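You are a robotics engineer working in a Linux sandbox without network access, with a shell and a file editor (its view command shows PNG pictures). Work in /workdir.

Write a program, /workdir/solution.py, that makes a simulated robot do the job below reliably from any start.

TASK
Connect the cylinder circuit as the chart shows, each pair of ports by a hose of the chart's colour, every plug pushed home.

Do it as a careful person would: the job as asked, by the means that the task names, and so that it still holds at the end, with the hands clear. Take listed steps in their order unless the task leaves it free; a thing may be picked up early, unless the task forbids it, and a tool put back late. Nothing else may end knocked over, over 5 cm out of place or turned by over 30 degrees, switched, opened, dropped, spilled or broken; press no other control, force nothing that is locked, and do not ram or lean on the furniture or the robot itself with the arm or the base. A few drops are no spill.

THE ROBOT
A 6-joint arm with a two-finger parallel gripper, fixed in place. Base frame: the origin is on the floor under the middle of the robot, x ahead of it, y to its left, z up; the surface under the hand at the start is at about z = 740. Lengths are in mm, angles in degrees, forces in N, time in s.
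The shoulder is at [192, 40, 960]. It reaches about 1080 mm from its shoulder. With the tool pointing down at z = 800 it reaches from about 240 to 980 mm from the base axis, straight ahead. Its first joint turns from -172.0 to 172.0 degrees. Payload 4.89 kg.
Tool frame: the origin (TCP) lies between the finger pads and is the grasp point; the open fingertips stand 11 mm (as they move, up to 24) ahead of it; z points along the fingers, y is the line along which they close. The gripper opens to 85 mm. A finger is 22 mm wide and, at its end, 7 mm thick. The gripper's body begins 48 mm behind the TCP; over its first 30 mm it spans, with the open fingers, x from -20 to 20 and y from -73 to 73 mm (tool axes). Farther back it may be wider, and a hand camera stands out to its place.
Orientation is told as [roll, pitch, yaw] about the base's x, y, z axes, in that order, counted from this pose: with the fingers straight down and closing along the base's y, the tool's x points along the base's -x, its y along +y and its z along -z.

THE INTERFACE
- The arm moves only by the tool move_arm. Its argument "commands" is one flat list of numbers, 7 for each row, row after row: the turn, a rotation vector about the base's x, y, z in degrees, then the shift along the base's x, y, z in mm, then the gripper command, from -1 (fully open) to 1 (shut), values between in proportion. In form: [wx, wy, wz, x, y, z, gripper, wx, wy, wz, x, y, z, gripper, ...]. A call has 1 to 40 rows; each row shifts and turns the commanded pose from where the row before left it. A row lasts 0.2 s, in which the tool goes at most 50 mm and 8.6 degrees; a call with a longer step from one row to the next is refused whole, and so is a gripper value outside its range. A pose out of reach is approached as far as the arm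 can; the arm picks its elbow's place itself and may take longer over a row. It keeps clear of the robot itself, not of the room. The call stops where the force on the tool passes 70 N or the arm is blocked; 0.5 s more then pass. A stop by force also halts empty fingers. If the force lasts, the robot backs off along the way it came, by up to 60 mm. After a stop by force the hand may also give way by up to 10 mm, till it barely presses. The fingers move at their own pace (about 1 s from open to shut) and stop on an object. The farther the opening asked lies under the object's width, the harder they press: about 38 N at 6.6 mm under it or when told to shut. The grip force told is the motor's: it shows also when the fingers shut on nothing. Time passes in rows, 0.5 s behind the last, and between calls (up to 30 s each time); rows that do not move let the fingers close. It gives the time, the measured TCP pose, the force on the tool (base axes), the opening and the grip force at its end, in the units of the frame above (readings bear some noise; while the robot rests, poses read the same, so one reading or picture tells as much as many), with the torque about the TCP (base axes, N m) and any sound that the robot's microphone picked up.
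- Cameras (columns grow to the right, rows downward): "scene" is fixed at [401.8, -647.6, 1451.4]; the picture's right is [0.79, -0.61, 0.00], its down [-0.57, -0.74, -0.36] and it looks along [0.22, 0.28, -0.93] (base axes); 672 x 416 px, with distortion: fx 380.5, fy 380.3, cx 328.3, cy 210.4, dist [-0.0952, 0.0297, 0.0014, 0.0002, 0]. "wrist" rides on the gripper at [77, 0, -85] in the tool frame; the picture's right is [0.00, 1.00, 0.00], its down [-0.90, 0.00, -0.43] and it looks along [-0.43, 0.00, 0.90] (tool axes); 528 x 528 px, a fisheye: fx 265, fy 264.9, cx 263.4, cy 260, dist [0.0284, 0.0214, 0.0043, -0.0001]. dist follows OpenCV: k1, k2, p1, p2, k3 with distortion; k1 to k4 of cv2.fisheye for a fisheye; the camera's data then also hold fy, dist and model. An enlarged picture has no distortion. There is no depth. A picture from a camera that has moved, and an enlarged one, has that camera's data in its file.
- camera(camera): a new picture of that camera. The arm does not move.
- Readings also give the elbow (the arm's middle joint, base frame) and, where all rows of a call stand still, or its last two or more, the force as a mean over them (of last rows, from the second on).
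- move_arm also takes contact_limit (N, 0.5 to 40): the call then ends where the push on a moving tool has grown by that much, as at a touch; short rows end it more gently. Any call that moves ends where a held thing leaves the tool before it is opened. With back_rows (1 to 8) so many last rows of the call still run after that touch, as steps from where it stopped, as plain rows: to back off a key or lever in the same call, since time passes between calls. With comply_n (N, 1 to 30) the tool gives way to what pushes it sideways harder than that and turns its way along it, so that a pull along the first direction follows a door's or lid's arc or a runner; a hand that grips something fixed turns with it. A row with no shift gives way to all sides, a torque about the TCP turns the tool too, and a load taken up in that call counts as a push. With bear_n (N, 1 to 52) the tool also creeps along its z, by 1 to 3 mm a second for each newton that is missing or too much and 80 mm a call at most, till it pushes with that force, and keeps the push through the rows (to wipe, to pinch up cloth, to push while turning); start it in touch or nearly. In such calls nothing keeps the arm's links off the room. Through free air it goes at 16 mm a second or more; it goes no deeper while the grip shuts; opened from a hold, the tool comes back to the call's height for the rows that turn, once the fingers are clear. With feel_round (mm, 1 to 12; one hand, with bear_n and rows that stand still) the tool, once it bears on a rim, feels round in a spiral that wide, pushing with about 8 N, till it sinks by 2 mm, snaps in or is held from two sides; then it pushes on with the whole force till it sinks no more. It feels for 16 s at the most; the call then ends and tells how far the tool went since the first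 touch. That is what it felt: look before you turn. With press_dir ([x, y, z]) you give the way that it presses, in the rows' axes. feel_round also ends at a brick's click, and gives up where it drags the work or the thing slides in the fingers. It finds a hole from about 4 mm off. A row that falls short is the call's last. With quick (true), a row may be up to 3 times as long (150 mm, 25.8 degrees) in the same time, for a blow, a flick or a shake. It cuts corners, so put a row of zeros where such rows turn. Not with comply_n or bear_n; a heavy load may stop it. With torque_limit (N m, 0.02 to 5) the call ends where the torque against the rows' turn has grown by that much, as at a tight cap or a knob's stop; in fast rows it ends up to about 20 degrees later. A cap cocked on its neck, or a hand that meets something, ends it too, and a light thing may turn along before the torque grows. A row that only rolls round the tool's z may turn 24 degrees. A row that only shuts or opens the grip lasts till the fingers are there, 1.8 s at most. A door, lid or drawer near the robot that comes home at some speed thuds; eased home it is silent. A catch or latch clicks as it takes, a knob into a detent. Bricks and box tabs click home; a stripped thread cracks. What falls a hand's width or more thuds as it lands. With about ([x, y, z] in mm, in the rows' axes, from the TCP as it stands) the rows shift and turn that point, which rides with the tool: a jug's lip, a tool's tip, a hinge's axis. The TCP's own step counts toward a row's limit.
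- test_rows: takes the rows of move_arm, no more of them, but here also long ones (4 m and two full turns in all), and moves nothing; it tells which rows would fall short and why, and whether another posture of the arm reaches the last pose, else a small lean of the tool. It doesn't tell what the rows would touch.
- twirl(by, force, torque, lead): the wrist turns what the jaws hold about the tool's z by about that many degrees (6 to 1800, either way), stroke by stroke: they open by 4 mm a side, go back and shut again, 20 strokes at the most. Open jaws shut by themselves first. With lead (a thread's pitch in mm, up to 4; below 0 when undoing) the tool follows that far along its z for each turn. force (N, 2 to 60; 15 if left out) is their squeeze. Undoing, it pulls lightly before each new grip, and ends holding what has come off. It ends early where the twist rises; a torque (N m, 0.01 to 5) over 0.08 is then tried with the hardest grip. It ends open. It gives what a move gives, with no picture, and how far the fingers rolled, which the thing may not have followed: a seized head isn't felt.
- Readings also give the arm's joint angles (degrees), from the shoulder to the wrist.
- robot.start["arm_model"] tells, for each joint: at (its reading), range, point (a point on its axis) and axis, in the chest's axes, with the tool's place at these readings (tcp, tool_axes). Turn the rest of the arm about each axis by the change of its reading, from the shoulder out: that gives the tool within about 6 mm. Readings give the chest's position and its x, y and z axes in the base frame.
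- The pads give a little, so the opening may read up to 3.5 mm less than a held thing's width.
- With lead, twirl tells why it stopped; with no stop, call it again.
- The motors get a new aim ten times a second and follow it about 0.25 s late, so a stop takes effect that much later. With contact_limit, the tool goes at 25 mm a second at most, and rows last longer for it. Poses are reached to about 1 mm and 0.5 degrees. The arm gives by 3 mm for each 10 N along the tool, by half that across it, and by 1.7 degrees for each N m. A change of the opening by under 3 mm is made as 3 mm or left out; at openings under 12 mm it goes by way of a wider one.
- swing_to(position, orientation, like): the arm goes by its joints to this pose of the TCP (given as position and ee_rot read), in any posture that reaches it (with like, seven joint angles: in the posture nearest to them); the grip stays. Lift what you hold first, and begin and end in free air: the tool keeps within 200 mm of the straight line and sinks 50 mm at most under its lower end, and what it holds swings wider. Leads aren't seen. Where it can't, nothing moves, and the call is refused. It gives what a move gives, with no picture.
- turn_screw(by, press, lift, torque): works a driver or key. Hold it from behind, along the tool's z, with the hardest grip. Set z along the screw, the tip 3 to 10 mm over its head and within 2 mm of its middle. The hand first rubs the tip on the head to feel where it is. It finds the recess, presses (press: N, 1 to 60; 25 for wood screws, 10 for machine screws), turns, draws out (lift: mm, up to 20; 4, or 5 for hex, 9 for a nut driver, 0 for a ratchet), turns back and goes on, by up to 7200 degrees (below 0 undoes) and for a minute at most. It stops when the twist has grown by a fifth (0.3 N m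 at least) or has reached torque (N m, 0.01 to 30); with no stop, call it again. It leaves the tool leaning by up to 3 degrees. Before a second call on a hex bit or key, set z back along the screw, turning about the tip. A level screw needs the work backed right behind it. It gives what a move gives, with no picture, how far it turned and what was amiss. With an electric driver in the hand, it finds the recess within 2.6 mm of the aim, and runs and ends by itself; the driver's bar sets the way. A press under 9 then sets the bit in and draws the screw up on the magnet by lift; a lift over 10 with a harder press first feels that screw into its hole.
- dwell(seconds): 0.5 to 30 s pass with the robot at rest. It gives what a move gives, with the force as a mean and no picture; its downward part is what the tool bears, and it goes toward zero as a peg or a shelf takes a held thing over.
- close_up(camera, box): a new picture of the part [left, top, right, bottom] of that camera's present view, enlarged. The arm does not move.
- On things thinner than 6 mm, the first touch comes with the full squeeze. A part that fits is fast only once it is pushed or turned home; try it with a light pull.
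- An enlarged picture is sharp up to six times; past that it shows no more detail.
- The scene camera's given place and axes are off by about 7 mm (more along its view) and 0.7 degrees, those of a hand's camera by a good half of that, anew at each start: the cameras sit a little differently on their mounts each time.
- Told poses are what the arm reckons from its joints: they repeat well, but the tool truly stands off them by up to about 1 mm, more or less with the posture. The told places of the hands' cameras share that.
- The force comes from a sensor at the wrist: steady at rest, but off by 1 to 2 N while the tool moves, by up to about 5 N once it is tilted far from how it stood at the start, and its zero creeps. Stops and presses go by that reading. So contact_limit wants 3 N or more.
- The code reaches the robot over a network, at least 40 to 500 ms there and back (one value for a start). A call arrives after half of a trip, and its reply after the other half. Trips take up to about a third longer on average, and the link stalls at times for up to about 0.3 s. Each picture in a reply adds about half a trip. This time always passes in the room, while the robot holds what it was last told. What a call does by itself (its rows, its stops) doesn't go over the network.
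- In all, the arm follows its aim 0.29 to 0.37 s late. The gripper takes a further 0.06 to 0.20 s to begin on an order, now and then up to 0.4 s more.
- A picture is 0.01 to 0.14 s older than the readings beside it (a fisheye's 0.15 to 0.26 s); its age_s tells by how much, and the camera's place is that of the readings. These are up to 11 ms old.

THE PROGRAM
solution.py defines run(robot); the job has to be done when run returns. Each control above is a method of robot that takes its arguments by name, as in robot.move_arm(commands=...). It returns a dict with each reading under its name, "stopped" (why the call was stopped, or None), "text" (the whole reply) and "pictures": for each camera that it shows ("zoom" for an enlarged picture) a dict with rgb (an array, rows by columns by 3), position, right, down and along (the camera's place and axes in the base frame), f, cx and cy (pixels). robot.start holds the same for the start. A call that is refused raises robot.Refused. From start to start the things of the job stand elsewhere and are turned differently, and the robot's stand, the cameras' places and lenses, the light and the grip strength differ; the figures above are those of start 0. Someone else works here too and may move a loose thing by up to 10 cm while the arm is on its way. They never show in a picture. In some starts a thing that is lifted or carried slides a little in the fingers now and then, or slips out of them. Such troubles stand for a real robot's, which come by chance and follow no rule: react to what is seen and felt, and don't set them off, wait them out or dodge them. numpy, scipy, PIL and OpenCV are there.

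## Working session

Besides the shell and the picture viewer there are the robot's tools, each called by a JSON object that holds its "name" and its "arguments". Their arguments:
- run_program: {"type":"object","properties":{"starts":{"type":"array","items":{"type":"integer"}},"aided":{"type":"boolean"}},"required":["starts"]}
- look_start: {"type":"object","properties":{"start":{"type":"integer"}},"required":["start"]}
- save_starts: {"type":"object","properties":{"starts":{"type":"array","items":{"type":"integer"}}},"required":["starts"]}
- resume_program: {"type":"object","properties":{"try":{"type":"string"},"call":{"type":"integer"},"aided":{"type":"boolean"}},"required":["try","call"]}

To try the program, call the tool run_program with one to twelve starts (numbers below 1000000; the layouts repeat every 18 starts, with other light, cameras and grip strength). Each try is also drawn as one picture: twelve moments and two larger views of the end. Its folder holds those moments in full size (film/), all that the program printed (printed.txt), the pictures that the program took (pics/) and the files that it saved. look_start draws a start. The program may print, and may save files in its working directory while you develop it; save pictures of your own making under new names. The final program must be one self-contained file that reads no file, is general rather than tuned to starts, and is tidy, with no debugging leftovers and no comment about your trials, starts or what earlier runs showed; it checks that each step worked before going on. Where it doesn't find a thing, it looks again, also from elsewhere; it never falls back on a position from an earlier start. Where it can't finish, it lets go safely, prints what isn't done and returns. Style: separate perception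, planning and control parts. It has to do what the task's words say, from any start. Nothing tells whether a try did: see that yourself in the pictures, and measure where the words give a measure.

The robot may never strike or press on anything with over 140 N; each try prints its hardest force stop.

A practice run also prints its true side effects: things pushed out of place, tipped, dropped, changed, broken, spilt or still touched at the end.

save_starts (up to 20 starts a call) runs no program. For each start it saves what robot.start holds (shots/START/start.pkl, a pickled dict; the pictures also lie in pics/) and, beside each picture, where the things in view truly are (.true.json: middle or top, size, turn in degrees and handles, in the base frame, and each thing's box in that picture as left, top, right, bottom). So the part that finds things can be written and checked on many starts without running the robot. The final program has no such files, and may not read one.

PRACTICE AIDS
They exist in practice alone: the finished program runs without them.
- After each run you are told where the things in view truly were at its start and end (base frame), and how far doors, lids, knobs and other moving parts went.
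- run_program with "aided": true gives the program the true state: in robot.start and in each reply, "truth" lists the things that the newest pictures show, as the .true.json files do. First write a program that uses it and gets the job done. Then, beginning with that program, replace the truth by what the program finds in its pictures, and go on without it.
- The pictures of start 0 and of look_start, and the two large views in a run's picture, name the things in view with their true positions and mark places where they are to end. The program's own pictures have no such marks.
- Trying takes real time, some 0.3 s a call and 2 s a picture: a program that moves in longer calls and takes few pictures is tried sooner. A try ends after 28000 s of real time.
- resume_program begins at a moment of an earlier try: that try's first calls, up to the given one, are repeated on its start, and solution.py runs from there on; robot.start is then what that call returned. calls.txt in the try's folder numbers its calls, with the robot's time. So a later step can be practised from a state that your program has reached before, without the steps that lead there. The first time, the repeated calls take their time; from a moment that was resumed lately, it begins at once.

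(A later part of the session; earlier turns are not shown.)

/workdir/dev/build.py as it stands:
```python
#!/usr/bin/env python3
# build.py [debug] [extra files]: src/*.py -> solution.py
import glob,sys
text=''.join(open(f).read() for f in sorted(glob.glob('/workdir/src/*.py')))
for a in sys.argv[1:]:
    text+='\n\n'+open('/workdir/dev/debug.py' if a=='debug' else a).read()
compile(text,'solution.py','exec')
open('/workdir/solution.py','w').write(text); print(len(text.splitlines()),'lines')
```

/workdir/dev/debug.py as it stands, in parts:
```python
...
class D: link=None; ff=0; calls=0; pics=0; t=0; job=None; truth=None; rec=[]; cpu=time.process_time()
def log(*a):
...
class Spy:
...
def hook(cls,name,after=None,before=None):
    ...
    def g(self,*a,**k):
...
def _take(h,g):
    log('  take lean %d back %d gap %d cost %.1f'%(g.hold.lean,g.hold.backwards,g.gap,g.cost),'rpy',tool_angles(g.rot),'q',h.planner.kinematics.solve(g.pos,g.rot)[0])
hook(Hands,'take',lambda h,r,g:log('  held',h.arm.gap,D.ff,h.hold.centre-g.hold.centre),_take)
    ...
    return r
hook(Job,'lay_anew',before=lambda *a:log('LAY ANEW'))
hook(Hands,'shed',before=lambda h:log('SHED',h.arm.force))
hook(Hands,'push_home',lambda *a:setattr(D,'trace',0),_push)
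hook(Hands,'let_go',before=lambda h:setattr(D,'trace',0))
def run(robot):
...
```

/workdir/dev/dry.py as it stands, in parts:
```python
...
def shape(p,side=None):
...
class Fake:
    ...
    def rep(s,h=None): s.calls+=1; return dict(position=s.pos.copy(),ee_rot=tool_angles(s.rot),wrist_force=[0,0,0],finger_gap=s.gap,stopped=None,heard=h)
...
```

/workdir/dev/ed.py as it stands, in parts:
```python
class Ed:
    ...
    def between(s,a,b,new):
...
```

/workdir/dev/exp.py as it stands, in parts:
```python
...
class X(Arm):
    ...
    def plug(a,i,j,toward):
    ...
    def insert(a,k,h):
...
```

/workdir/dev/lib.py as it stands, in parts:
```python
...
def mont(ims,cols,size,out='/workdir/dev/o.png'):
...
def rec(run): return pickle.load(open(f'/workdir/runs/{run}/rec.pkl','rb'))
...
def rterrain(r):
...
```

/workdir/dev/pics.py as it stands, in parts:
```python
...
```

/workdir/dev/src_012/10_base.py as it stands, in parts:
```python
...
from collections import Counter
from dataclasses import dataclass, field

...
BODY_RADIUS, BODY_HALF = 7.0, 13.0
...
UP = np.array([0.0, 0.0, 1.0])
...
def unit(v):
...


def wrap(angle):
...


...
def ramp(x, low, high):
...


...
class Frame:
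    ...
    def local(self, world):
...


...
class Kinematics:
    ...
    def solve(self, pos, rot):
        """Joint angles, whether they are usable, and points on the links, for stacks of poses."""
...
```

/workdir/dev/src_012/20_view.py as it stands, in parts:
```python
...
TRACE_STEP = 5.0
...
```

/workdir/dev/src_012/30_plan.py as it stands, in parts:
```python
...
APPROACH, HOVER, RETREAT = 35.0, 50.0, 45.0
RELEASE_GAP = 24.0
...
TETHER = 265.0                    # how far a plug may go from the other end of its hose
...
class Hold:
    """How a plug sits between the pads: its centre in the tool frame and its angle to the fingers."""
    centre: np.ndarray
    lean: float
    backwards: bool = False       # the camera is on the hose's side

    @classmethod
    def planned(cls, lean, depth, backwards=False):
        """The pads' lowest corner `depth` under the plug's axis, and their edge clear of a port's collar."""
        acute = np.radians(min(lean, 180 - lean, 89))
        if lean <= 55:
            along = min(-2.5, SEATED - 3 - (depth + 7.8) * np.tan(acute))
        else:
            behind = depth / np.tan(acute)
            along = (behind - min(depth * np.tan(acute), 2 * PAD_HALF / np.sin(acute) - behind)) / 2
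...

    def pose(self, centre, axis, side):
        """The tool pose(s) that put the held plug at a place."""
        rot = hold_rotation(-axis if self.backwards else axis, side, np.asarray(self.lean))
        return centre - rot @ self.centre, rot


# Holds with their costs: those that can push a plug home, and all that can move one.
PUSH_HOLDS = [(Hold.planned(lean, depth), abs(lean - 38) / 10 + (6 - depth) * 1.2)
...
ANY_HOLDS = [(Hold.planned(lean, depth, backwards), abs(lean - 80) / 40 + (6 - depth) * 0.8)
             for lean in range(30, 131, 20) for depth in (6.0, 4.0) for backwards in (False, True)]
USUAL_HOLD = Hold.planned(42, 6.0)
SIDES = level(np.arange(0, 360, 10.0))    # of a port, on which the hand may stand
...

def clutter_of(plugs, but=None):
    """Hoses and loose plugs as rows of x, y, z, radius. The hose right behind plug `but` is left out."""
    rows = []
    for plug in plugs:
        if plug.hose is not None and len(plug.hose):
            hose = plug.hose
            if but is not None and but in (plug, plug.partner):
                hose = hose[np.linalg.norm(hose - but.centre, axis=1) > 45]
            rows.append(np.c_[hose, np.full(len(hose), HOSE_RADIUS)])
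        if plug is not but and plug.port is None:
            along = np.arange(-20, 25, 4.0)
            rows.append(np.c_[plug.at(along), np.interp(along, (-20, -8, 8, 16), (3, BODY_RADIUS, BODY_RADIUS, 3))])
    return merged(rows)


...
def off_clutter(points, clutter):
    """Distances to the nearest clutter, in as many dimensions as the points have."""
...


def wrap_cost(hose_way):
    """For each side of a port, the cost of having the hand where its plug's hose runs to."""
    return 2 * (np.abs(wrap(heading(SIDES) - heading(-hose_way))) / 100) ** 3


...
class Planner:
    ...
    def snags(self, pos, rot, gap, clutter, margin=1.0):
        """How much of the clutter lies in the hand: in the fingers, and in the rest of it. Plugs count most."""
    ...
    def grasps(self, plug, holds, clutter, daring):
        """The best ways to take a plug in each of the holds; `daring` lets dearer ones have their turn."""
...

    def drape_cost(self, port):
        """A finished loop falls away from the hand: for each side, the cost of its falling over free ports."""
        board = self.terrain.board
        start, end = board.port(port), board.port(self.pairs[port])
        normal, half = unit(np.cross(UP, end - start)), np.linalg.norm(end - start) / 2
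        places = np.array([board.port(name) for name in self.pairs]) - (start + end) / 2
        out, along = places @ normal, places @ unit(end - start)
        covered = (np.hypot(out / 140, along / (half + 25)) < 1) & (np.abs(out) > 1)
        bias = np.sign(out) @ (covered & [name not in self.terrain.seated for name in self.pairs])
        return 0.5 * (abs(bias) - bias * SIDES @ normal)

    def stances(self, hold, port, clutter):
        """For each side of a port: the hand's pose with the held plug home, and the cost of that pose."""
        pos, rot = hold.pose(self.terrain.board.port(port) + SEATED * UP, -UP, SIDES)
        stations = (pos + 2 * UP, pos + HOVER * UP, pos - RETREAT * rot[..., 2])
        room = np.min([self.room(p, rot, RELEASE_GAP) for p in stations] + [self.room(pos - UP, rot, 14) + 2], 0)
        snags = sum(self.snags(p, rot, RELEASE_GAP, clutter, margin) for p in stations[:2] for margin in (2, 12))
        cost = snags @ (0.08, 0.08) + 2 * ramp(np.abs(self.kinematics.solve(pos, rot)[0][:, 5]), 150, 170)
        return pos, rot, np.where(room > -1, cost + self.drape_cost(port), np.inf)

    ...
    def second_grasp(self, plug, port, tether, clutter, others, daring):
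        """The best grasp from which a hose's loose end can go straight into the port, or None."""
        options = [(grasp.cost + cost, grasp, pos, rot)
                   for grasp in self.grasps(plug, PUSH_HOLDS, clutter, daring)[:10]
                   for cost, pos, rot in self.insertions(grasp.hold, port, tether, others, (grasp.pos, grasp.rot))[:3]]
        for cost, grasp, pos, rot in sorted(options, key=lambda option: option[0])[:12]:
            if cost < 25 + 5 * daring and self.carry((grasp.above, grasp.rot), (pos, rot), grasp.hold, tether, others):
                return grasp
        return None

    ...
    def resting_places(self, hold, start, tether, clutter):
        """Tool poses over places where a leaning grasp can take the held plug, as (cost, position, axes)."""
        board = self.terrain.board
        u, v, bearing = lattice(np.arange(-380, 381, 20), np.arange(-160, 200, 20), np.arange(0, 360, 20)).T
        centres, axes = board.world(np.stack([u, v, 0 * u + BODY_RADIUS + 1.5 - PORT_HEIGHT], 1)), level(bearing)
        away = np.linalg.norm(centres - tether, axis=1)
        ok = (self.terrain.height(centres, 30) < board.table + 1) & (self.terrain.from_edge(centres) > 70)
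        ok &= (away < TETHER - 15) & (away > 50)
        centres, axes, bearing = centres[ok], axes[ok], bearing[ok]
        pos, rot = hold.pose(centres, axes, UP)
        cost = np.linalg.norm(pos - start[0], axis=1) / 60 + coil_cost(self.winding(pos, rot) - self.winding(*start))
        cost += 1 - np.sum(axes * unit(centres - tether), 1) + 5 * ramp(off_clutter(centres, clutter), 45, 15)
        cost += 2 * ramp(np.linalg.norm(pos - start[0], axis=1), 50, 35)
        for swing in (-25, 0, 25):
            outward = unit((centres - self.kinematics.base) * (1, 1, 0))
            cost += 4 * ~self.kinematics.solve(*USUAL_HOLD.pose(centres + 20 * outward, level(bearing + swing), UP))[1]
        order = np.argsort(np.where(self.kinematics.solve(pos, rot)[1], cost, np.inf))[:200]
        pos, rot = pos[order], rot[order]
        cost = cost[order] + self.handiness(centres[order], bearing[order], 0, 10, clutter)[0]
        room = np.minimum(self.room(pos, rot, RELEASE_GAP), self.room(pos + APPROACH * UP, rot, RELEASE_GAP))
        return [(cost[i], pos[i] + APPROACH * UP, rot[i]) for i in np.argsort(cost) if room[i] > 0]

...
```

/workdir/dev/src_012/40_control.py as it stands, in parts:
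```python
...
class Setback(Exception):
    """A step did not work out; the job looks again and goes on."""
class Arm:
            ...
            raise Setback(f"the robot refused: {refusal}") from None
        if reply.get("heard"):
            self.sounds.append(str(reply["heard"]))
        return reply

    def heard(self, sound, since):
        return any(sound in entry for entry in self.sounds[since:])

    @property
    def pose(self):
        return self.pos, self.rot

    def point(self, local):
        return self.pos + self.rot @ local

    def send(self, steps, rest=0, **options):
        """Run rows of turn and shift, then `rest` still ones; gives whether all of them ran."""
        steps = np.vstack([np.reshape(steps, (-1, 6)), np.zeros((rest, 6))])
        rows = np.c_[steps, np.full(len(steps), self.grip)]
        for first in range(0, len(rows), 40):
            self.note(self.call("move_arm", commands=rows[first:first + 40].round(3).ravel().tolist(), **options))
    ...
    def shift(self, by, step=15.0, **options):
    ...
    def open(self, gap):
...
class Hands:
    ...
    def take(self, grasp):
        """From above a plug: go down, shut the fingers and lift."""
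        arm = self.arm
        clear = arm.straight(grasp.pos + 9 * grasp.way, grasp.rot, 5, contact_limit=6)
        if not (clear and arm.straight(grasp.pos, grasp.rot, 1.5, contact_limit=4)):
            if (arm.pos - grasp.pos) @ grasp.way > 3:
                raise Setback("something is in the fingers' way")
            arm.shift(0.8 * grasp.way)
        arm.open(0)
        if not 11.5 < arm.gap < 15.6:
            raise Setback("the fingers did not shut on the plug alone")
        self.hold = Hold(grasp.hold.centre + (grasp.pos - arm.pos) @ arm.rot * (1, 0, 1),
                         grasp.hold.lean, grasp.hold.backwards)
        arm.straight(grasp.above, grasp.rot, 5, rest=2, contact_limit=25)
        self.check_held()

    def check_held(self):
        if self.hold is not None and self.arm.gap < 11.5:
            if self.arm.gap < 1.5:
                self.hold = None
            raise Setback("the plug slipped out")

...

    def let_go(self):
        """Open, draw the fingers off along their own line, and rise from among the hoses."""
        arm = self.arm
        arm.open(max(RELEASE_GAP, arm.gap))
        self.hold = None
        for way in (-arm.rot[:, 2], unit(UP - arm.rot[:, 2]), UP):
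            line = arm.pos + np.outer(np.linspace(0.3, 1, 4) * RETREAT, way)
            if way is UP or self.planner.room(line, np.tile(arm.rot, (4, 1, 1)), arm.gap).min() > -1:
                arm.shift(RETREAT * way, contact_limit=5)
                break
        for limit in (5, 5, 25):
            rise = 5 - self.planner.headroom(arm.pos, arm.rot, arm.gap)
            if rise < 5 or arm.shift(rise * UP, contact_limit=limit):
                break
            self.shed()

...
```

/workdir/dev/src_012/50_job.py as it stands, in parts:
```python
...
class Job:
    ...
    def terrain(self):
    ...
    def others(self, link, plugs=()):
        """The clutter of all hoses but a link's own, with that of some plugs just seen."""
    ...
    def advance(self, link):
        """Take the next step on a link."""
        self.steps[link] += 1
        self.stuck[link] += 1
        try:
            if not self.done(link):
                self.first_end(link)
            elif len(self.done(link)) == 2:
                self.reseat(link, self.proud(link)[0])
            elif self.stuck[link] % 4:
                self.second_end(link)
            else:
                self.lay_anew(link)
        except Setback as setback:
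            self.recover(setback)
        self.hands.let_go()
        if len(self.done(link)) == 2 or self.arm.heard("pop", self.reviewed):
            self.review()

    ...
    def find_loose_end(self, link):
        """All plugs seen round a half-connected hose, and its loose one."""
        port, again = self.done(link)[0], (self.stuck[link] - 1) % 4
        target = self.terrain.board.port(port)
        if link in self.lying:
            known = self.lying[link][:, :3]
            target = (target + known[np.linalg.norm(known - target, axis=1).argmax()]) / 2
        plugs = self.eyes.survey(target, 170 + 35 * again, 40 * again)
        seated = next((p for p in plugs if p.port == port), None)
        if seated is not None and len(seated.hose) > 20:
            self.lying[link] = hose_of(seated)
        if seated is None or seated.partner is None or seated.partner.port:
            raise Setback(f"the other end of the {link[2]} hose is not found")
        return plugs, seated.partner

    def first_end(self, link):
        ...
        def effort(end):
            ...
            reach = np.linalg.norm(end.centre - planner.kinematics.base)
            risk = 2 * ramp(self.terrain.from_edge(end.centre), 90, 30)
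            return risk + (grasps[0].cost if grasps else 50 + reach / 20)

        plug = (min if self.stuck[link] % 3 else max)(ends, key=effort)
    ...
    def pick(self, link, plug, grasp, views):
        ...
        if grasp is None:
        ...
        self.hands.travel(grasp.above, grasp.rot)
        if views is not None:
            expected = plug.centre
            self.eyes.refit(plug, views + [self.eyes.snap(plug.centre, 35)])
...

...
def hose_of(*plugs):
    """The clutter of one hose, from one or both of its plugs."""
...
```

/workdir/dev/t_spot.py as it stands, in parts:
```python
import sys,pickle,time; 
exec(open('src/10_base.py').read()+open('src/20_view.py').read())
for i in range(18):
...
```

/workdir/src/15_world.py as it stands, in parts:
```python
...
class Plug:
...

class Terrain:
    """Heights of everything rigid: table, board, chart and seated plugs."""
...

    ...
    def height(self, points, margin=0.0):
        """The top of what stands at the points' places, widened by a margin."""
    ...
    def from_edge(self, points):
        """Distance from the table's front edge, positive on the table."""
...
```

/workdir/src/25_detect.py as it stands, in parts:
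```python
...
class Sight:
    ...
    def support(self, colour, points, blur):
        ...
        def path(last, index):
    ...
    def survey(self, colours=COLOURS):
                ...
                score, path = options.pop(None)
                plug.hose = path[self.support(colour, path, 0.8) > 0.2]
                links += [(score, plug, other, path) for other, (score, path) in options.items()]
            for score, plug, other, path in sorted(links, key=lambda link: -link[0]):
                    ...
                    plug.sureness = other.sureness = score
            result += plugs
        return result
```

```bash
cd /workdir && sleep 100; cat /tmp/a.txt /tmp/b.txt | cut -c1-220; f() { dev/lg "$@" | grep -vE "^ ?[0-9]+ [0-9]+ \[" ; }; f 012_start14 640 802 140 | grep -E "survey|SETB|LAY|PUT|push|take"
```

```text
start14 162 OLD bla(24, 13)? blaB? NEW bla(24, 13)+ blaB+
start14 170 OLD bla(24, 13)? blaB? NEW bla(24, 13)+ blaB+
start14 177 OLD bla(24, 13)? blaB? NEW bla(24, 13)+ blaB+
start14 206 OLD bla(21, 13)? blaB? NEW bla(21, 13)+ blaB+
start14 214 OLD bla(21, 13)? blaB? NEW bla(21, 13)+ blaB+
start14 324 OLD bla(21, 13)? blaB? NEW bla(21, 13)+ blaB+
start14 700 OLD bla(21, 13)? blaB? NEW bla(21, 13)+ blaB+
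012_start14 31 surveys
012_start4 21 surveys
012_start0 18 surveys
012_start17 24 surveys
012_start8 20 surveys
012_start12 16 surveys
 652 1665 survey [115.2 130.3 144.3] 
 652 1665 SETBACK the other end of the black hose is not found
 653 1670 LAY ANEW
 656 1682 take lean 35 back 0 gap 27 cost 0.3 rpy [ 0. -35. -140.] q [-31.7 44.3 81.1 113. 123. 112. ]
 661 1690 LAY B spot [292.2 110.6 -38.2] phi -4 side -164 rows 65 top 457
 667 1714 push B h -164 from [ 0. -0.] ring-model [-0.4 0.1] 
 682 1736 push B h 165 from [-11. -13.] ring-model [-0.6 -0.3] 
 700 1773 survey [180.1 120.3 -19.1] bla[214.1 132.9 -39.5] h-21 e-15 s0.61
 700 1773 SETBACK the other end of the black hose is not found
 707 1791 survey [ 73.3 140.2 65.4] bla[214.4 132.7 -40.8] h-22 e-7 s0.54
 707 1791 SETBACK the other end of the black hose is not found
 714 1807 survey [ 73.3 140.2 65.4] 
 714 1807 SETBACK the other end of the black hose is not found
 715 1813 LAY ANEW
 718 1825 take lean 30 back 0 gap 27 cost 1.9 rpy [ 0. -30. -120.] q [-32.7 39.2 93. 133.8 120. 86.9]
 723 1833 LAY B spot [292.1 149.8 -38.2] phi 5 side 165 rows 65 top 459
 729 1855 push B h 164 from [-1. -1.] ring-model [-0.4 -0.1] 
 743 1886 survey [180.1 139.9 -19.1] bla[204. 160.9 -41.6] h0 e-2 s0.63 L0.67>B
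 751 1913 take lean 70 back 0 gap 27 cost 1.0 rpy [-7.3 17.7 39.2] q [-49.4 42.2 95.7 145.1 107.7 -90.9]
 758 1932 PUT DOWN at [280.6 99.4 -39.3]
 767 1951 survey [172.2 115. -9.6] bla[275.3 100. -41.5] h-25 e-7 s0.65 L0.53>B
 775 1980 take lean 30 back 0 gap 27 cost 1.6 rpy [-11.7 53.4 8.4] q [-45.3 51. 83.5 107.1 139. -47. ]
 783 2002 push valve 2 h 34 from [1. 0.] ring-model [-0.5 0. ] 
```

```bash
cd /workdir && ls runs/012_start8/film runs/012_start8/pics | head -30; cat > dev/t_moved.py <<'E'
# t_moved.py RUN...: free plugs of the first surveys against the same in later ones
exec(open('/workdir/dev/lib.py').read())
for run in sys.argv[1:]:
    R=rec(run); T=None; known=[]; out=[]
    for r in R:
        if r['tag']=='view' and r['terrain'][3] is not None: T=rterrain(r)
        if r['tag']!='survey': continue
        for i,p in enumerate(r['plugs']):
            if p[4] or p[6] is None or p[6]<i or r['plugs'][p[6]][4]: continue
            a,b=T.board.local(p[1])[:2],T.board.local(r['plugs'][p[6]][1])[:2]
            d=lambda k: min(max(np.linalg.norm(a-k[1]),np.linalg.norm(b-k[2])),max(np.linalg.norm(a-k[2]),np.linalg.norm(b-k[1])))
            c=[k for k in known if k[0]==p[0] and d(k)<130]
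            if not c: known.append([p[0],a,b,r['call']]); continue
            k=min(c,key=d)
            if d(k)>8: out.append('%s %d-%d %s%s->%s%s'%(p[0][:3],k[3],r['call'],k[1].astype(int),k[2].astype(int),a.astype(int),b.astype(int)))
            k[1:]=a,b,r['call']
    print(run,'chart',T.board.local(T.chart.origin)[:2].round(),'%.0f'%wrap(T.chart.yaw-T.board.yaw),*out,sep=' | ')
E
python3 dev/t_moved.py 012_start{0,2,3,4,5,8,9,12,14,17}
```

```text
runs/012_start8/film:
00_0s.png
01_34s.png
02_97s.png
03_142s.png
04_245s.png
05_345s.png
06_544s.png
07_751s.png
08_927s.png
09_1087s.png
10_1342s.png
11_1548s.png

runs/012_start8/pics:
000_scene.json
000_scene.png
000_wrist.json
000_wrist.png
002_scene.json
002_scene.png
003_wrist.json
003_wrist.png
005_wrist.json
005_wrist.png
008_zoom.json
008_zoom.png
010_zoom.json
010_zoom.png
013_zoom.json
012_start0 | chart | [  9. 251.] | -10 | bla 36-59 [-246  214][-264  174]->[-237  216][-219  181]
012_start2 | chart | [ -4. 217.] | 5 | blu 24-24 [-291 -161][-288 -118]->[-234  -72][-216  -31] | blu 65-167 [-235  -71][-217  -31]->[-291 -161][-288 -117] | blu 167-167 [-291 -161][-288 -117]->[-235  -71][-216  -31] | yel 167-200 [-308  -64][-303  -16]->[-291  -43][-298  -70] | blu 167-235 [-235  -71][-216  -31]->[-291 -161][-288 -117]
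012_start3 | chart | [-47. 260.] | 11
012_start4 | chart | [ -4. 212.] | -7
012_start5 | chart | [101. 241.] | 3
012_start8 | chart | [ 85. 224.] | 9 | blu 324-356 [ 251 -137][252 -93]->[ 251 -136][ 253 -117]
012_start9 | chart | [ 20. 199.] | 3
012_start12 | chart | [-45. 226.] | -0 | yel 112-324 [235  47][245   5]->[297 -77][312 -39]
012_start14 | chart | [107. 199.] | 10 | bla 36-58 [-320  124][-306  165]->[-285  193][-260  180]
012_start17 | chart | [  1. 236.] | -10 | bla 103-206 [228 111][250 149]->[235 189][216  99] | yel 370-394 [261 -16][270   6]->[253  24][264  42] | yel 414-440 [266  47][258  28]->[319  79][247  37]
```

```bash
cd /workdir && cat > dev/ends.py <<'E'
# ends.py RUN...: |first - last| film frames
exec(open('/workdir/dev/lib.py').read())
ims=[]
for run in sys.argv[1:]:
    f=sorted(glob.glob(f'/workdir/runs/{run}/film/*.png')); a,b=[cv2.imread(x)[:,:,::-1] for x in (f[0],f[-1])]
    im=np.clip(128+2*(b.astype(int)-a),0,255).astype(np.uint8)[60:,:int(a.shape[1]*.7)].copy(); cv2.putText(im,run[4:],(5,22),0,.8,(255,0,0),2); ims.append(im)
mont(ims,5,300)
E
python3 dev/ends.py 012_start{0,2,3,4,5,8,9,12,14,17}; cp dev/o.png dev/o1.png; python3 dev/pics.py 012_start12 400 4 112 140-144 324
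```

```text
(no output)
```

View /workdir/dev/o1.png

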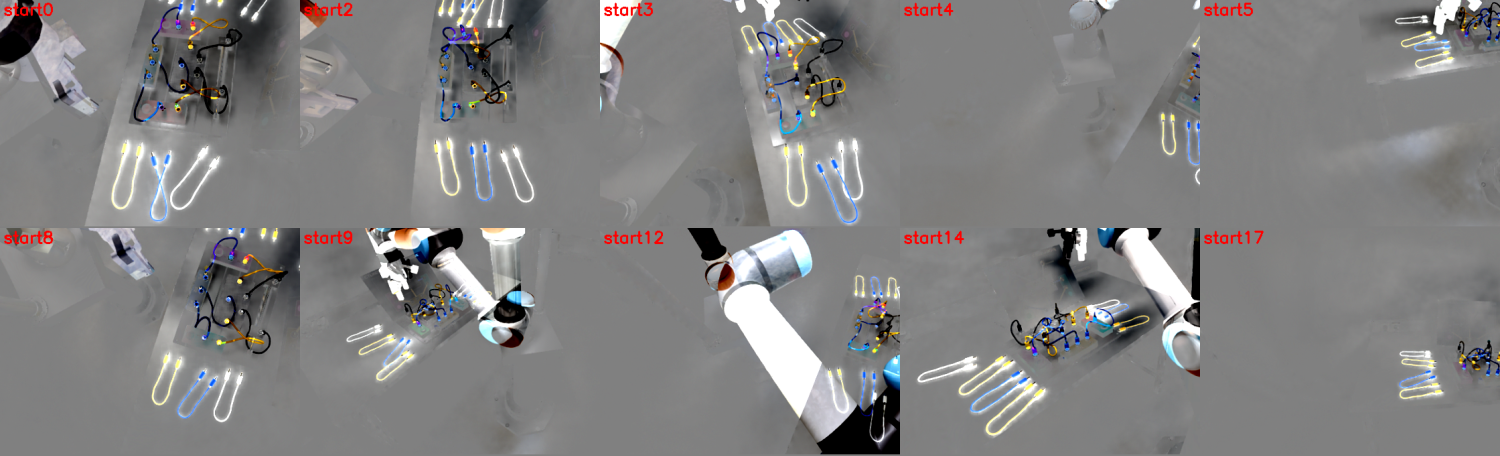

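View /workdir/dev/o.png

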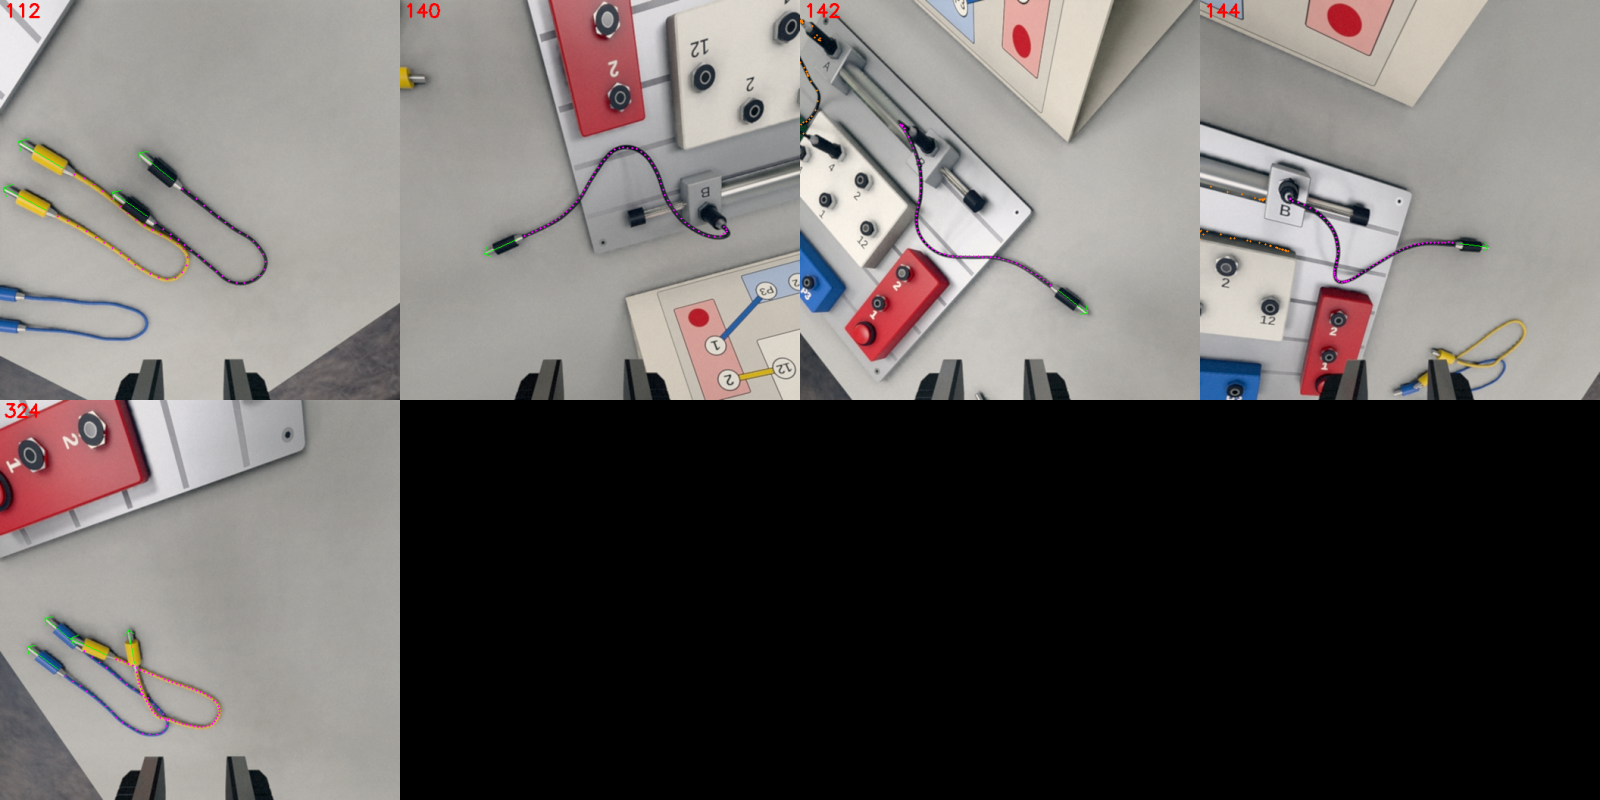

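```bash
cd /workdir && python3 - <<'E'
import sys; sys.path.insert(0,'dev')
from ed import Ed
with Ed('src/10_base.py') as e:
    e.rep("from dataclasses import dataclass, field","from dataclasses import dataclass, field, replace")
with Ed('src/30_plan.py') as e:
    i,j=e.s.index("def clutter_of("),e.s.index("def wrap_cost(")
    moved=e.s[i:j]; e.s=e.s[:i]+e.s[j:]
    e.rep('''    backwards: bool = False       # the camera is on the hose's side
''','''    backwards: bool = False       # the camera is on the hose's side
    gaps: tuple = (11.5, 15.6)    # what the opening may read; a hose is too thin to tell from nothing
''')
    e.rep('''    def pose(self, centre, axis, side):''','''    @property
    def by_hose(self):
        return self.gaps[1] < 2 * BODY_RADIUS

    def pose(self, centre, axis, side):''')
    e.rep('''# Holds with their costs: those that can push a plug home, and all that can move one.''','''# Holds with their costs: those that can push a plug home, all that can move one, and those on its hose.''')
    e.rep('''USUAL_HOLD =''','''HOSE_HOLDS = [(replace(Hold.planned(90, 4.0, backwards), gaps=(-1, 9)), 7.0) for backwards in (False, True)]
USUAL_HOLD =''')
    e.rep('''    def drape_cost(self, port):''','''    def hose_grasps(self, plug, clutter, daring):
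        """The best ways to take a plug's hose from above, the nearer to the plug the better."""
        found = []
        for i in range(5, min(len(plug.hose) - 5, 30), 4):
            spot, way = plug.hose[i], unit((plug.hose[i - 2] - plug.hose[i + 2]) * (1, 1, 0))
            piece = Plug(plug.colour, np.r_[spot[:2], max(spot[2] - 4, self.terrain.height(spot) + 4.5)], way)
            found += self.grasps(piece, [(hold, extra + i / 8) for hold, extra in HOSE_HOLDS], clutter, daring)
        return found

    def drape_cost(self, port):''')
    e.rep('''        options = [(grasp.cost + cost, grasp, pos, rot)
                   for grasp in self.grasps(plug, ANY_HOLDS, clutter, daring)[:16]
''','''        grasps = self.grasps(plug, ANY_HOLDS, clutter, daring) + self.hose_grasps(plug, clutter, daring)
        options = [(grasp.cost + cost, grasp, pos, rot)
                   for grasp in sorted(grasps, key=lambda grasp: grasp.cost)[:16]
''')
    e.rep('''        cost += 2 * ramp(np.linalg.norm(pos - start[0], axis=1), 50, 35)
''','''        cost += 2 * ramp(np.linalg.norm(pos - start[0], axis=1), 50, 35) + 4 * ramp(away[ok], 120, 50)
''')
    e.rep('''        cost = snags @ (0.08, 0.08) + 2 * ramp(np.abs(self.kinematics.solve(pos, rot)[0][:, 5]), 150, 170)
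''','''        cost = snags @ (0.08, 0.08) + self.hook_cost(stations[2], rot, RELEASE_GAP, clutter)
        cost += 2 * ramp(np.abs(self.kinematics.solve(pos, rot)[0][:, 5]), 150, 170)
''')
    e.rep('''    def stances(self, hold, port, clutter):''','''    def hook_cost(self, pos, rot, gap, clutter):
        """The cost of hoses that the hand would take along when it rises from poses."""
        return 0.1 * sum(self.snags(pos + rise * UP, rot, gap, clutter, 3).sum(1) for rise in (0, 30, 60))

    def way_out(self, pos, rot, gap, clutter):
        """The shift that draws the open fingers off a plug: along their own line, or steeper if need be."""
        shifts = RETREAT * np.array([-rot[:, 2], unit(UP - rot[:, 2]), UP])
        rots = np.tile(rot, (len(shifts), 1, 1))
        room = np.min([self.room(pos + share * shifts, rots, gap) for share in (0.3, 0.5, 0.75, 1)], 0)
        cost = self.hook_cost(pos + shifts, rots, gap, clutter) + (0, 0.7, 1.4) + (room < -1) * (100, 100, 50)
        return shifts[cost.argmin()]

    def stances(self, hold, port, clutter):''')
with Ed('src/15_world.py') as e:
    e.rep("class Terrain:",moved+"class Terrain:")
with Ed('src/25_detect.py') as e:
    e.rep("                plug.hose = path[self.support(colour, path, 0.8) > 0.2]\n",
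          "                plug.hose = path[:np.cumsum(np.r_[0, self.support(colour, path, 0.8) - 0.45]).argmax()]\n")
    e.rep('''            result += plugs
''','''            traced = clutter_of([plug for plug in plugs if plug.partner])    # a crossing can look like a plug
            result += [p for p in plugs if p.partner or p.score > 0.6 or off_clutter(p.centre, traced) > 8]
''')
with Ed('src/40_control.py') as e:
    e.rep("        if not 11.5 < arm.gap < 15.6:","        if not grasp.hold.gaps[0] < arm.gap < grasp.hold.gaps[1]:")
    e.rep('''        self.hold = Hold(grasp.hold.centre + (grasp.pos - arm.pos) @ arm.rot * (1, 0, 1),
                         grasp.hold.lean, grasp.hold.backwards)
''','''        self.hold = replace(grasp.hold, centre=grasp.hold.centre + (grasp.pos - arm.pos) @ arm.rot * (1, 0, 1))
''')
    e.rep("self.arm.gap < 11.5:","self.arm.gap < self.hold.gaps[0]:")
    e.between("    def let_go(self):","        for limit in (5, 5, 25):",'''    def let_go(self, clutter):
        """Open, draw the fingers off, and rise from among the hoses."""
        arm = self.arm
        arm.open(max(RELEASE_GAP, arm.gap))
        self.hold = None
        arm.shift(self.planner.way_out(*arm.pose, arm.gap, clutter), contact_limit=5)
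''')
with Ed('src/50_job.py') as e:
    e.rep("        self.hands.let_go()\n","        self.hands.let_go(self.others(link))\n")
    e.rep('''            target = (target + known[np.linalg.norm(known - target, axis=1).argmax()]) / 2
''','''            spread = (known - target) * (1, 1, 0)
            target = target + spread[np.linalg.norm(spread, axis=1).argmax()] * 0.6 - 20 * UP
''')
    e.rep('''        if seated is not None and len(seated.hose) > 20:
            self.lying[link] = hose_of(seated)
        if seated is None or seated.partner is None or seated.partner.port:
            raise Setback(f"the other end of the {link[2]} hose is not found")
        return plugs, seated.partner
''','''        if seated is not None and seated.partner is not None and not seated.partner.port:
            self.lying[link] = hose_of(seated)
            return plugs, seated.partner
        if seated is not None and len(seated.hose) > 20:
            strays = [p for p in plugs if p.colour == link[2] and not (p.port or p.partner)]
            self.lying[link] = hose_of(seated, *(p for p in strays if np.linalg.norm(p.centre - seated.centre) < TETHER))
        raise Setback(f"the other end of the {link[2]} hose is not found")
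''')
    e.rep('''            risk = 2 * ramp(self.terrain.from_edge(end.centre), 90, 30)
            return risk + (grasps[0].cost if grasps else 50 + reach / 20)
''','''            uncrossed = TRACE_STEP * np.argmax(np.r_[off_clutter(end.hose[:, :2], others) < 6, True])
            risk = 2 * ramp(self.terrain.from_edge(end.centre), 90, 30) + 12 * ramp(uncrossed, 160, 50)
            return risk + (grasps[0].cost if grasps else reach / 80)
''')
    e.rep("        if views is not None:\n","        if views is not None and not grasp.hold.by_hose:\n")
with Ed('dev/debug.py') as e:
    e.rep("before=lambda h:setattr(D,'trace',0))","before=lambda h,c:setattr(D,'trace',0))")
    e.rep("log('  take lean","log('  BY HOSE'*g.hold.by_hose,'  take lean")
    e.rep("hook(Job,'lay_anew'","hook(Planner,'way_out',lambda p,r,pos,rot,*a:r@rot[:,2]>-RETREAT+.1 and log('  STEEP OUT',r))\nhook(Job,'lay_anew'")
with Ed('dev/ov') as e:
    e.rep("SHED|","SHED|HOSE|STEEP|RESEAT|")
    e.rep("s/the push on the tool.*much[^[]*//","s/: the force on the tool.*commanded pos//; s/stopped in//")
E
cat dev/dry.py
```

```text
# dry.py start [seed]: the job on a kinematic stand-in, to test the planner and the logic
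exec(open('/workdir/dev/lib.py').read())
import json,copy,traceback
S=int(sys.argv[1]); rng=np.random.default_rng(int(sys.argv[2]) if len(sys.argv)>2 else 0)
st=pickle.load(open(f'/workdir/shots/{S}/start.pkl','rb')); B=spot_board(View(st['pictures']['scene'])) or spot_board(View(st['pictures']['wrist']))
B.yaw=-135.; LINKS=[('P1','green 1','blue'),('P2','valve 1','blue'),('P3','red 1','blue'),('green 2','valve 14','yellow'),('red 2','valve 12','yellow'),('valve 4','A','black'),('valve 2','B','black')]
th=json.load(open(f'/workdir/shots/{S}/pics/000_scene.true.json'))['things']; W=[]
def pair(col,a,b,ax):
    p,q=Plug(col,a,ax),Plug(col,b,ax); p.partner,q.partner=q,p; p.sureness=q.sureness=.9; W.extend([p,q]); shape(p)
def shape(p,side=None):
    q=p.partner; a,b=p.at(-21),q.at(-21); t=np.linspace(0,1,60)[:,None]
    if p.port and q.port:
        n=unit(np.cross(UP,b-a)); n=n*(-np.sign(n@(p.side+q.side)+rng.normal()*.3)); h=(a+b)/2+np.cos(np.pi*t)*(a-b)/2+np.sin(np.pi*t)**.7*n*115+UP*25*np.abs(np.sin(2*np.pi*t))
    else:
        for k in np.arange(20,260,5.):
            c,d=a-k*p.axis*(.5 if p.port else 1),b-k*q.axis*(.5 if q.port else 1); h=(1-t)**3*a+3*t*(1-t)**2*c+3*t*t*(1-t)*d+t**3*b
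            if np.linalg.norm(np.diff(h,axis=0),axis=1).sum()>280: break
        if not(p.port or q.port): h[3:-3,2]=742
    p.hose,q.hose=h,h[::-1]
for i in range(0,15,3):
    if i+2>=len(th) or 'plug' in th[i]['name'] or 'plug' not in th[i+2]['name'] or 'plug' not in th[i+1]['name']: print('odd truth'); continue
    h,a,b=(np.array(x['centre']) for x in th[i:i+3]); ax=unit(((a+b)/2-h)*(1,1,0)); pair(th[i]['name'].split()[0],a-2.5*ax,b-2.5*ax,ax)
for col,a,b,hd in (('yellow',(222.5,38.7),(240.4,-1.5),-155),('black',(294.7,184),(279.5,142.8),158)):
    if sum(p.colour==col for p in W)<4: pair(col,B.world((*a,-41.2)),B.world((*b,-41.2)),level(hd+B.yaw))
class Ref(Exception): pass
class Fake:
    Refused=Ref; start=st
    def __init__(s): s.pos=np.array(st['position'],float); s.rot=tool_rotation(st['ee_rot']); s.gap=85; s.held=None; s.t=0; s.calls=0; s.low=0
    def rep(s,h=None): s.calls+=1; return dict(position=s.pos.copy(),ee_rot=tool_angles(s.rot),wrist_force=[0,0,0],finger_gap=s.gap,stopped=None,heard=h)
    def swing_to(s,position,orientation,like): out('swing'); s.pos=np.array(position); s.rot=tool_rotation(orientation); return s.rep()
    def move_arm(s,commands,**k):
        heard=None
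        for r in np.reshape(commands,(-1,7)):
            s.rot=Rotation.from_rotvec(r[:3],degrees=True).as_matrix()@s.rot; s.pos=s.pos+r[3:6]; s.t+=max(.2,np.linalg.norm(r[3:6])/25 if k else 0)
            if r[6]>.9 and s.held is None:
                s.held=min(W,key=lambda p:np.linalg.norm(p.centre-s.pos-s.rot@(0,0,15))); s.loc=((s.held.centre-s.pos)@s.rot*(1,0,1),unit(s.held.axis@s.rot*(1,0,1))); s.gap=14; s.was=s.held.port; s.held.port=None
            if r[6]<.9:
                if s.held:
                    p=s.held; s.held=None
                    if not p.port: p.centre[2]=J.terrain.height(p.centre)+7; p.axis=unit(level(heading(p.axis)+rng.normal()*8))
                    shape(p)
                s.gap=(1-r[6])*42.5
            if s.held:
                p=s.held; p.centre=s.pos+s.rot@s.loc[0]; p.axis=s.rot@s.loc[1]
                near=[n for n in PORTS if np.linalg.norm(B.port(n)+13*UP-p.centre)<2.6]
                if not near: s.was=None
                if near and not p.port and not s.was: p.port=near[0]; heard='snap'; p.side=s.rot@J.hands.hold.side
            if J.terrain and J.terrain.chart:
                rm=J.planner.room(s.pos[None],s.rot[None],s.gap)[0]
                if rm<-5 and s.calls!=s.low: s.low=s.calls; out('ROOM %.0f'%rm,'/'.join(f.name for f in traceback.extract_stack()[-7:-3] if f.name not in('send','straight','shift','follow')))
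        s.t+=.7; return s.rep(heard)
F=Fake(); J=Job(F); O=[]
def out(*a): O.append(' '.join(str(x) for x in a))
def L(p): return tuple(int(x) for x in B.local(p)[:2])
Eyes.snap=lambda *a:None; Eyes.check_hold=lambda e:None; Eyes.refit=lambda *a:None; Eyes.find_mouth=lambda e,p:B.port(p); Eyes.seat_height=lambda *a:0
def fb(e): e.planner.terrain=Terrain(B,(-195,0),Chart(B.world((0,rng.uniform(205,250),-48.2)),B.yaw))
Eyes.find_board=fb; Eyes.find_chart=lambda e:LINKS
def seen(t,r):
    c=copy.deepcopy(W); k=[p for p in c if p.port or np.linalg.norm((p.centre-t)[:2])<r]
    for p in k:
        if p.partner not in k: p.partner=None
    return k
def sv(e,t,r,turned=0):
    n=len(e.views(t,r,e.slants(24,np.array([90,210,330])+turned),200+r))
    if n<3: out('views',n)
    return seen(t,r+30)
Eyes.survey=sv; Eyes.overview=lambda e:(set(),e.views(B.world((0,10,0)),185,e.slants(22,(90,210,330)),390))
Sight.survey=lambda s:seen(B.origin,400)
_ins=Eyes.inspect
def ins(e,p):
    v=_ins(e,p)
    if len(v)<2: out('insviews',len(v))
    return v
Eyes.inspect=ins
_pi=Job.plug_in
def pi(j,link,port,tether,clutter,there=False,wary=False):
    h=j.hands.hold
    if there:
        m=B.port(port); phi=heading(tether-m); tw=wrap(phi+180-heading(j.arm.rot@h.side)); q=F.held.partner
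        D=min(np.linalg.norm((tether-m)[:2]),225-.6*abs(tw))-15+rng.normal()*14; q.centre=m+D*level(phi)+(-.2*tw+rng.normal()*16)*level(phi+90); q.centre[2]=j.terrain.height(q.centre,5)+10
        q.axis=unit(level(phi+.43*tw+rng.normal()*15)-rng.uniform(0,.6)*UP); out('|',port,'phi%d tw%d'%(wrap(phi-B.yaw),tw),L(q.centre))
    r=_pi(j,link,port,tether,clutter,there,wary); out('' if there else port,'h%d'%wrap(heading(j.arm.rot@h.side)-B.yaw),'' if r else 'FAIL%s'%(F.held.centre-j.arm.point(h.centre))); return r
Job.plug_in=pi
_rc=Job.recover; Job.recover=lambda j,s:(out('!!',s),_rc(j,s))
_pd=Job.put_down; Job.put_down=lambda j,*a:(_pd(j,*a),out('PUT',L(j.arm.pos)))
_la=Job.lay_anew; Job.lay_anew=lambda j,*a:(out('ANEW'),_la(j,*a))
t=time.process_time(); J.run(); print(S,L(J.planner.kinematics.base),'steps',sum(J.steps.values()),'t%d cpu%d'%(F.t,time.process_time()-t),' '.join(O))
```

```bash
cd /workdir && export OMP_NUM_THREADS=1 && sed -i 's/B.world((0,rng.uniform(205,250),-48.2)),B.yaw)/B.world((85 if S in (5,8,14) else 0,rng.uniform(205,250),-48.2)),B.yaw)/' dev/dry.py && seq 0 17 | xargs -P2 -I{} sh -c 'python3 dev/dry.py {} 2>&1 | tail -3' | sed -E 's/valve /v/g; s/green /g/g; s/red /r/g; s/, /,/g; s/ +/ /g' | sort -n | cut -c1-420
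```

```text
0 (127,-567) steps 15 t1138 cpu31 PUT (-214,39) | v4 phi155 tw19 (-212,139) h-44 A h175 | B phi5 tw-19 (279,141) h-155 v2 h-64 | v1 phi24 tw-19 (149,70) h-135 P2 h-35 | v14 phi165 tw60 (-230,65) h-75 g2 h-145 | v12 phi45 tw-40 (183,150) h-94 r2 h-4 | g1 phi145 tw80 (-246,69) h-115 P1 h-84 | r1 phi-5 tw-39 (322,-34) h-145 P3 h-104 
1 (25,-660) steps 14 t1102 cpu28 | v4 phi145 tw0 (-202,160) h-35 A h175 | B phi5 tw-20 (281,167) h-154 v2 h-54 | v1 phi24 tw-20 (194,53) h-134 P2 h-35 | v14 phi-175 tw40 (-246,13) h-35 g2 h-154 | v12 phi45 tw-39 (214,159) h-95 r2 h-5 | g1 phi145 tw80 (-244,77) h-115 P1 h-95 | r1 phi-5 tw-40 (320,-45) h-144 P3 h-85 
2 (6,-569) steps 14 t1082 cpu28 | v4 phi175 tw0 (-234,57) h-5 A h-174 | B phi-5 tw-80 (250,145) h-104 v2 h-65 | v1 phi25 tw-20 (194,53) h-134 P2 h-34 | v14 phi165 tw59 (-224,75) h-74 g2 h-154 | v12 phi45 tw-39 (214,159) h-95 r2 h-15 | g1 phi145 tw80 (-244,77) h-115 P1 h-115 | r1 phi-5 tw-39 (320,-45) h-145 P3 h-65 
3 (71,-575) steps 14 t1090 cpu28 | v4 phi155 tw19 (-206,127) h-44 A h175 | B phi5 tw-19 (281,167) h-155 v2 h-54 | v1 phi24 tw-19 (194,53) h-135 P2 h-34 | v14 phi165 tw60 (-224,75) h-75 g2 h-155 | v12 phi45 tw-40 (214,159) h-94 r2 h-5 | g1 phi145 tw79 (-244,77) h-114 P1 h-95 | r1 phi-5 tw-39 (320,-45) h-145 P3 h-65 
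4 (166,-609) steps 14 t1100 cpu27 | A phi175 tw59 (-279,146) h-64 v4 h-104 | B phi5 tw-20 (281,167) h-154 v2 h-54 | v1 phi24 tw-20 (194,53) h-134 P2 h-35 | v14 phi145 tw39 (-206,129) h-74 g2 h-155 | v12 phi45 tw-40 (214,159) h-94 r2 h-5 | g1 phi145 tw80 (-244,77) h-115 P1 h-95 | r1 phi-5 tw-39 (320,-45) h-145 P3 h-95 
5 (118,-550) steps 14 t1110 cpu26 | v4 phi135 tw0 (-180,189) h-44 A h175 | B phi5 tw-19 (281,167) h-155 v2 h-54 | v1 phi24 tw-20 (194,53) h-134 P2 h-35 | g2 phi-165 tw-60 (-296,-36) h75 v14 h114 | v12 phi45 tw-39 (214,159) h-95 r2 h-5 | g1 phi135 tw80 (-223,93) h-125 P1 h-84 | r1 phi-5 tw-39 (320,-45) h-145 P3 h-95 
6 (94,-575) steps 14 t1122 cpu27 | A phi-175 tw60 (-279,116) h-55 v4 h-94 | B phi5 tw-20 (281,167) h-154 v2 h-54 | v1 phi24 tw-19 (194,53) h-135 P2 h-34 | g2 phi-165 tw-60 (-296,-36) h75 v14 h114 | v12 phi45 tw-40 (214,159) h-94 r2 h-5 | g1 phi135 tw80 (-223,93) h-125 P1 h-84 | r1 phi-5 tw-40 (320,-45) h-144 P3 h-65 
7 (126,-554) steps 14 t1085 cpu27 | v4 phi145 tw0 (-202,160) h-34 A h175 | B phi-5 tw-79 (250,145) h-105 v2 h-65 | v1 phi24 tw-20 (194,53) h-134 P2 h-34 | v14 phi165 tw59 (-224,75) h-74 g2 h-155 | v12 phi45 tw-39 (214,159) h-95 r2 h-5 | g1 phi145 tw80 (-244,77) h-115 P1 h-95 | r1 phi-5 tw-40 (320,-45) h-144 P3 h-84 
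8 (11,-625) steps 14 t1099 cpu26 | v4 phi135 tw0 (-180,189) h-45 A h175 | B phi5 tw-19 (281,167) h-155 v2 h-55 | v1 phi25 tw-19 (194,53) h-135 P2 h-34 | v14 phi165 tw60 (-224,75) h-75 g2 h-155 | v12 phi45 tw-40 (214,159) h-94 r2 h-14 | g1 phi145 tw80 (-244,77) h-115 P1 h-95 | r1 phi-5 tw-39 (320,-45) h-145 P3 h-85 
9 (104,-510) steps 14 t1082 cpu26 | v4 phi155 tw19 (-206,127) h-44 A h175 | B phi5 tw-20 (281,167) h-154 v2 h-55 | v1 phi25 tw-20 (194,53) h-134 P2 h-25 | v14 phi165 tw60 (-224,75) h-75 g2 h-155 | v12 phi45 tw-40 (214,159) h-94 r2 h-5 | g1 phi145 tw80 (-244,77) h-115 P1 h-115 | r1 phi-5 tw-39 (320,-45) h-145 P3 h-34 
10 (48,-612) steps 14 t1088 cpu28 | v4 phi155 tw20 (-206,127) h-45 A h175 | B phi5 tw-20 (281,167) h-154 v2 h-55 | v1 phi24 tw-20 (194,53) h-134 P2 h-35 | v14 phi165 tw59 (-224,75) h-74 g2 h-154 | v12 phi45 tw-40 (214,159) h-94 r2 h-5 | g1 phi-165 tw60 (-302,-51) h-45 P1 h-75 | r1 phi-5 tw-39 (320,-45) h-145 P3 h-85 
11 (55,-680) steps 14 t1112 cpu28 | v4 phi155 tw20 (-206,127) h-45 A h175 ROOM -inf advance/let_go | B phi5 tw-20 (281,167) h-154 v2 h-54 | v1 phi24 tw-20 (194,53) h-134 P2 h-34 | v14 phi165 tw59 (-224,75) h-74 g2 h-155 | v12 phi45 tw-39 (214,159) h-95 r2 h-5 | g1 phi145 tw80 (-244,77) h-115 P1 h-95 | r1 phi-15 tw-59 (305,-70) h-135 P3 h-105 
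12 (160,-726) steps 14 t1124 cpu27 ROOM -inf pick/travel swing | v4 phi155 tw20 (-206,127) h-45 A h-154 ROOM -inf advance/let_go | B phi15 tw0 (284,203) h-164 v2 h-54 | v1 phi24 tw-20 (194,53) h-134 P2 h-34 | v14 phi145 tw40 (-206,129) h-75 g2 h-155 | v12 phi45 tw-39 (214,159) h-95 r2 h-5 | g1 phi145 tw80 (-244,77) h-115 P1 h-95 | r1 phi-5 tw-40 (320,-45) h-144 P3 h-94 
13 (26,-706) steps 15 t1167 cpu29 PUT (-219,160) | v4 phi145 tw0 (-206,174) h-34 A h-175 | B phi5 tw-20 (279,141) h-154 v2 h-64 | v1 phi24 tw-20 (149,70) h-134 P2 h-44 | v14 phi165 tw59 (-230,65) h-74 g2 h-144 | v12 phi45 tw-39 (183,150) h-95 r2 h-4 | g1 phi145 tw79 (-246,69) h-114 P1 h-84 | r1 phi-5 tw-40 (322,-34) h-144 P3 h-95 
14 (218,-504) steps 15 t1126 cpu31 PUT (-220,159) | v4 phi145 tw0 (-206,174) h-35 A h174 | B phi5 tw-20 (279,141) h-154 v2 h-64 | v1 phi24 tw-19 (149,70) h-135 P2 h-14 | v14 phi165 tw59 (-230,65) h-74 g2 h-145 | v12 phi45 tw-40 (183,150) h-94 r2 h5 | g1 phi145 tw80 (-246,69) h-115 P1 h-95 | r1 phi-5 tw-40 (322,-34) h-144 P3 h-104 
15 (158,-609) steps 14 t1092 cpu29 | v4 phi155 tw19 (-206,127) h-44 A h175 ROOM -inf advance/let_go | B phi5 tw-19 (281,167) h-155 v2 h-54 | v1 phi24 tw-20 (194,53) h-134 P2 h-35 | v14 phi145 tw39 (-206,129) h-74 g2 h-155 | v12 phi45 tw-40 (214,159) h-94 r2 h-5 | g1 phi145 tw80 (-244,77) h-115 P1 h-95 | r1 phi-5 tw-39 (320,-45) h-145 P3 h-94 
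16 (168,-669) steps 16 t1218 cpu34 PUT (-320,99) PUT (-217,104) | A phi-175 tw0 (-319,120) h5 v4 h-105 | B phi5 tw-20 (256,130) h-154 v2 h-65 | v1 phi24 tw-19 (183,67) h-135 P2 h-45 | v14 phi145 tw39 (-230,118) h-74 g2 h-164 | v12 phi45 tw-40 (187,166) h-94 r2 h4 | g1 phi145 tw79 (-258,64) h-114 P1 h-104 | r1 phi-5 tw-39 (331,-40) h-145 P3 h-94 
17 (163,-554) steps 14 t1096 cpu30 | v4 phi145 tw0 (-202,160) h-35 A h175 | B phi5 tw-20 (281,167) h-154 v2 h-55 | v1 phi24 tw-19 (194,53) h-135 P2 h-34 | v14 phi165 tw60 (-224,75) h-75 g2 h-155 | v12 phi45 tw-39 (214,159) h-95 r2 h-5 | g1 phi145 tw80 (-244,77) h-115 P1 h-95 | r1 phi-5 tw-39 (320,-45) h-145 P3 h-104 
```

```bash
cd /workdir && cat > dev/x_tug.py <<'E'
# stress: at the first go, some hoses may only be taken by the tube
_g=Planner.grasps
def _grasps(p,plug,holds,clutter,daring):
    j=D.job
    if not holds[0][0].by_hose and j.steps[D.link]==1 and (j.links.index(D.link)+int(j.arm.robot.start['position'][0]*10))%3==0: return []
    return _g(p,plug,holds,clutter,daring)
Planner.grasps=_grasps
E
python3 dev/build.py debug dev/x_tug.py
```

```text
2169 lines
```

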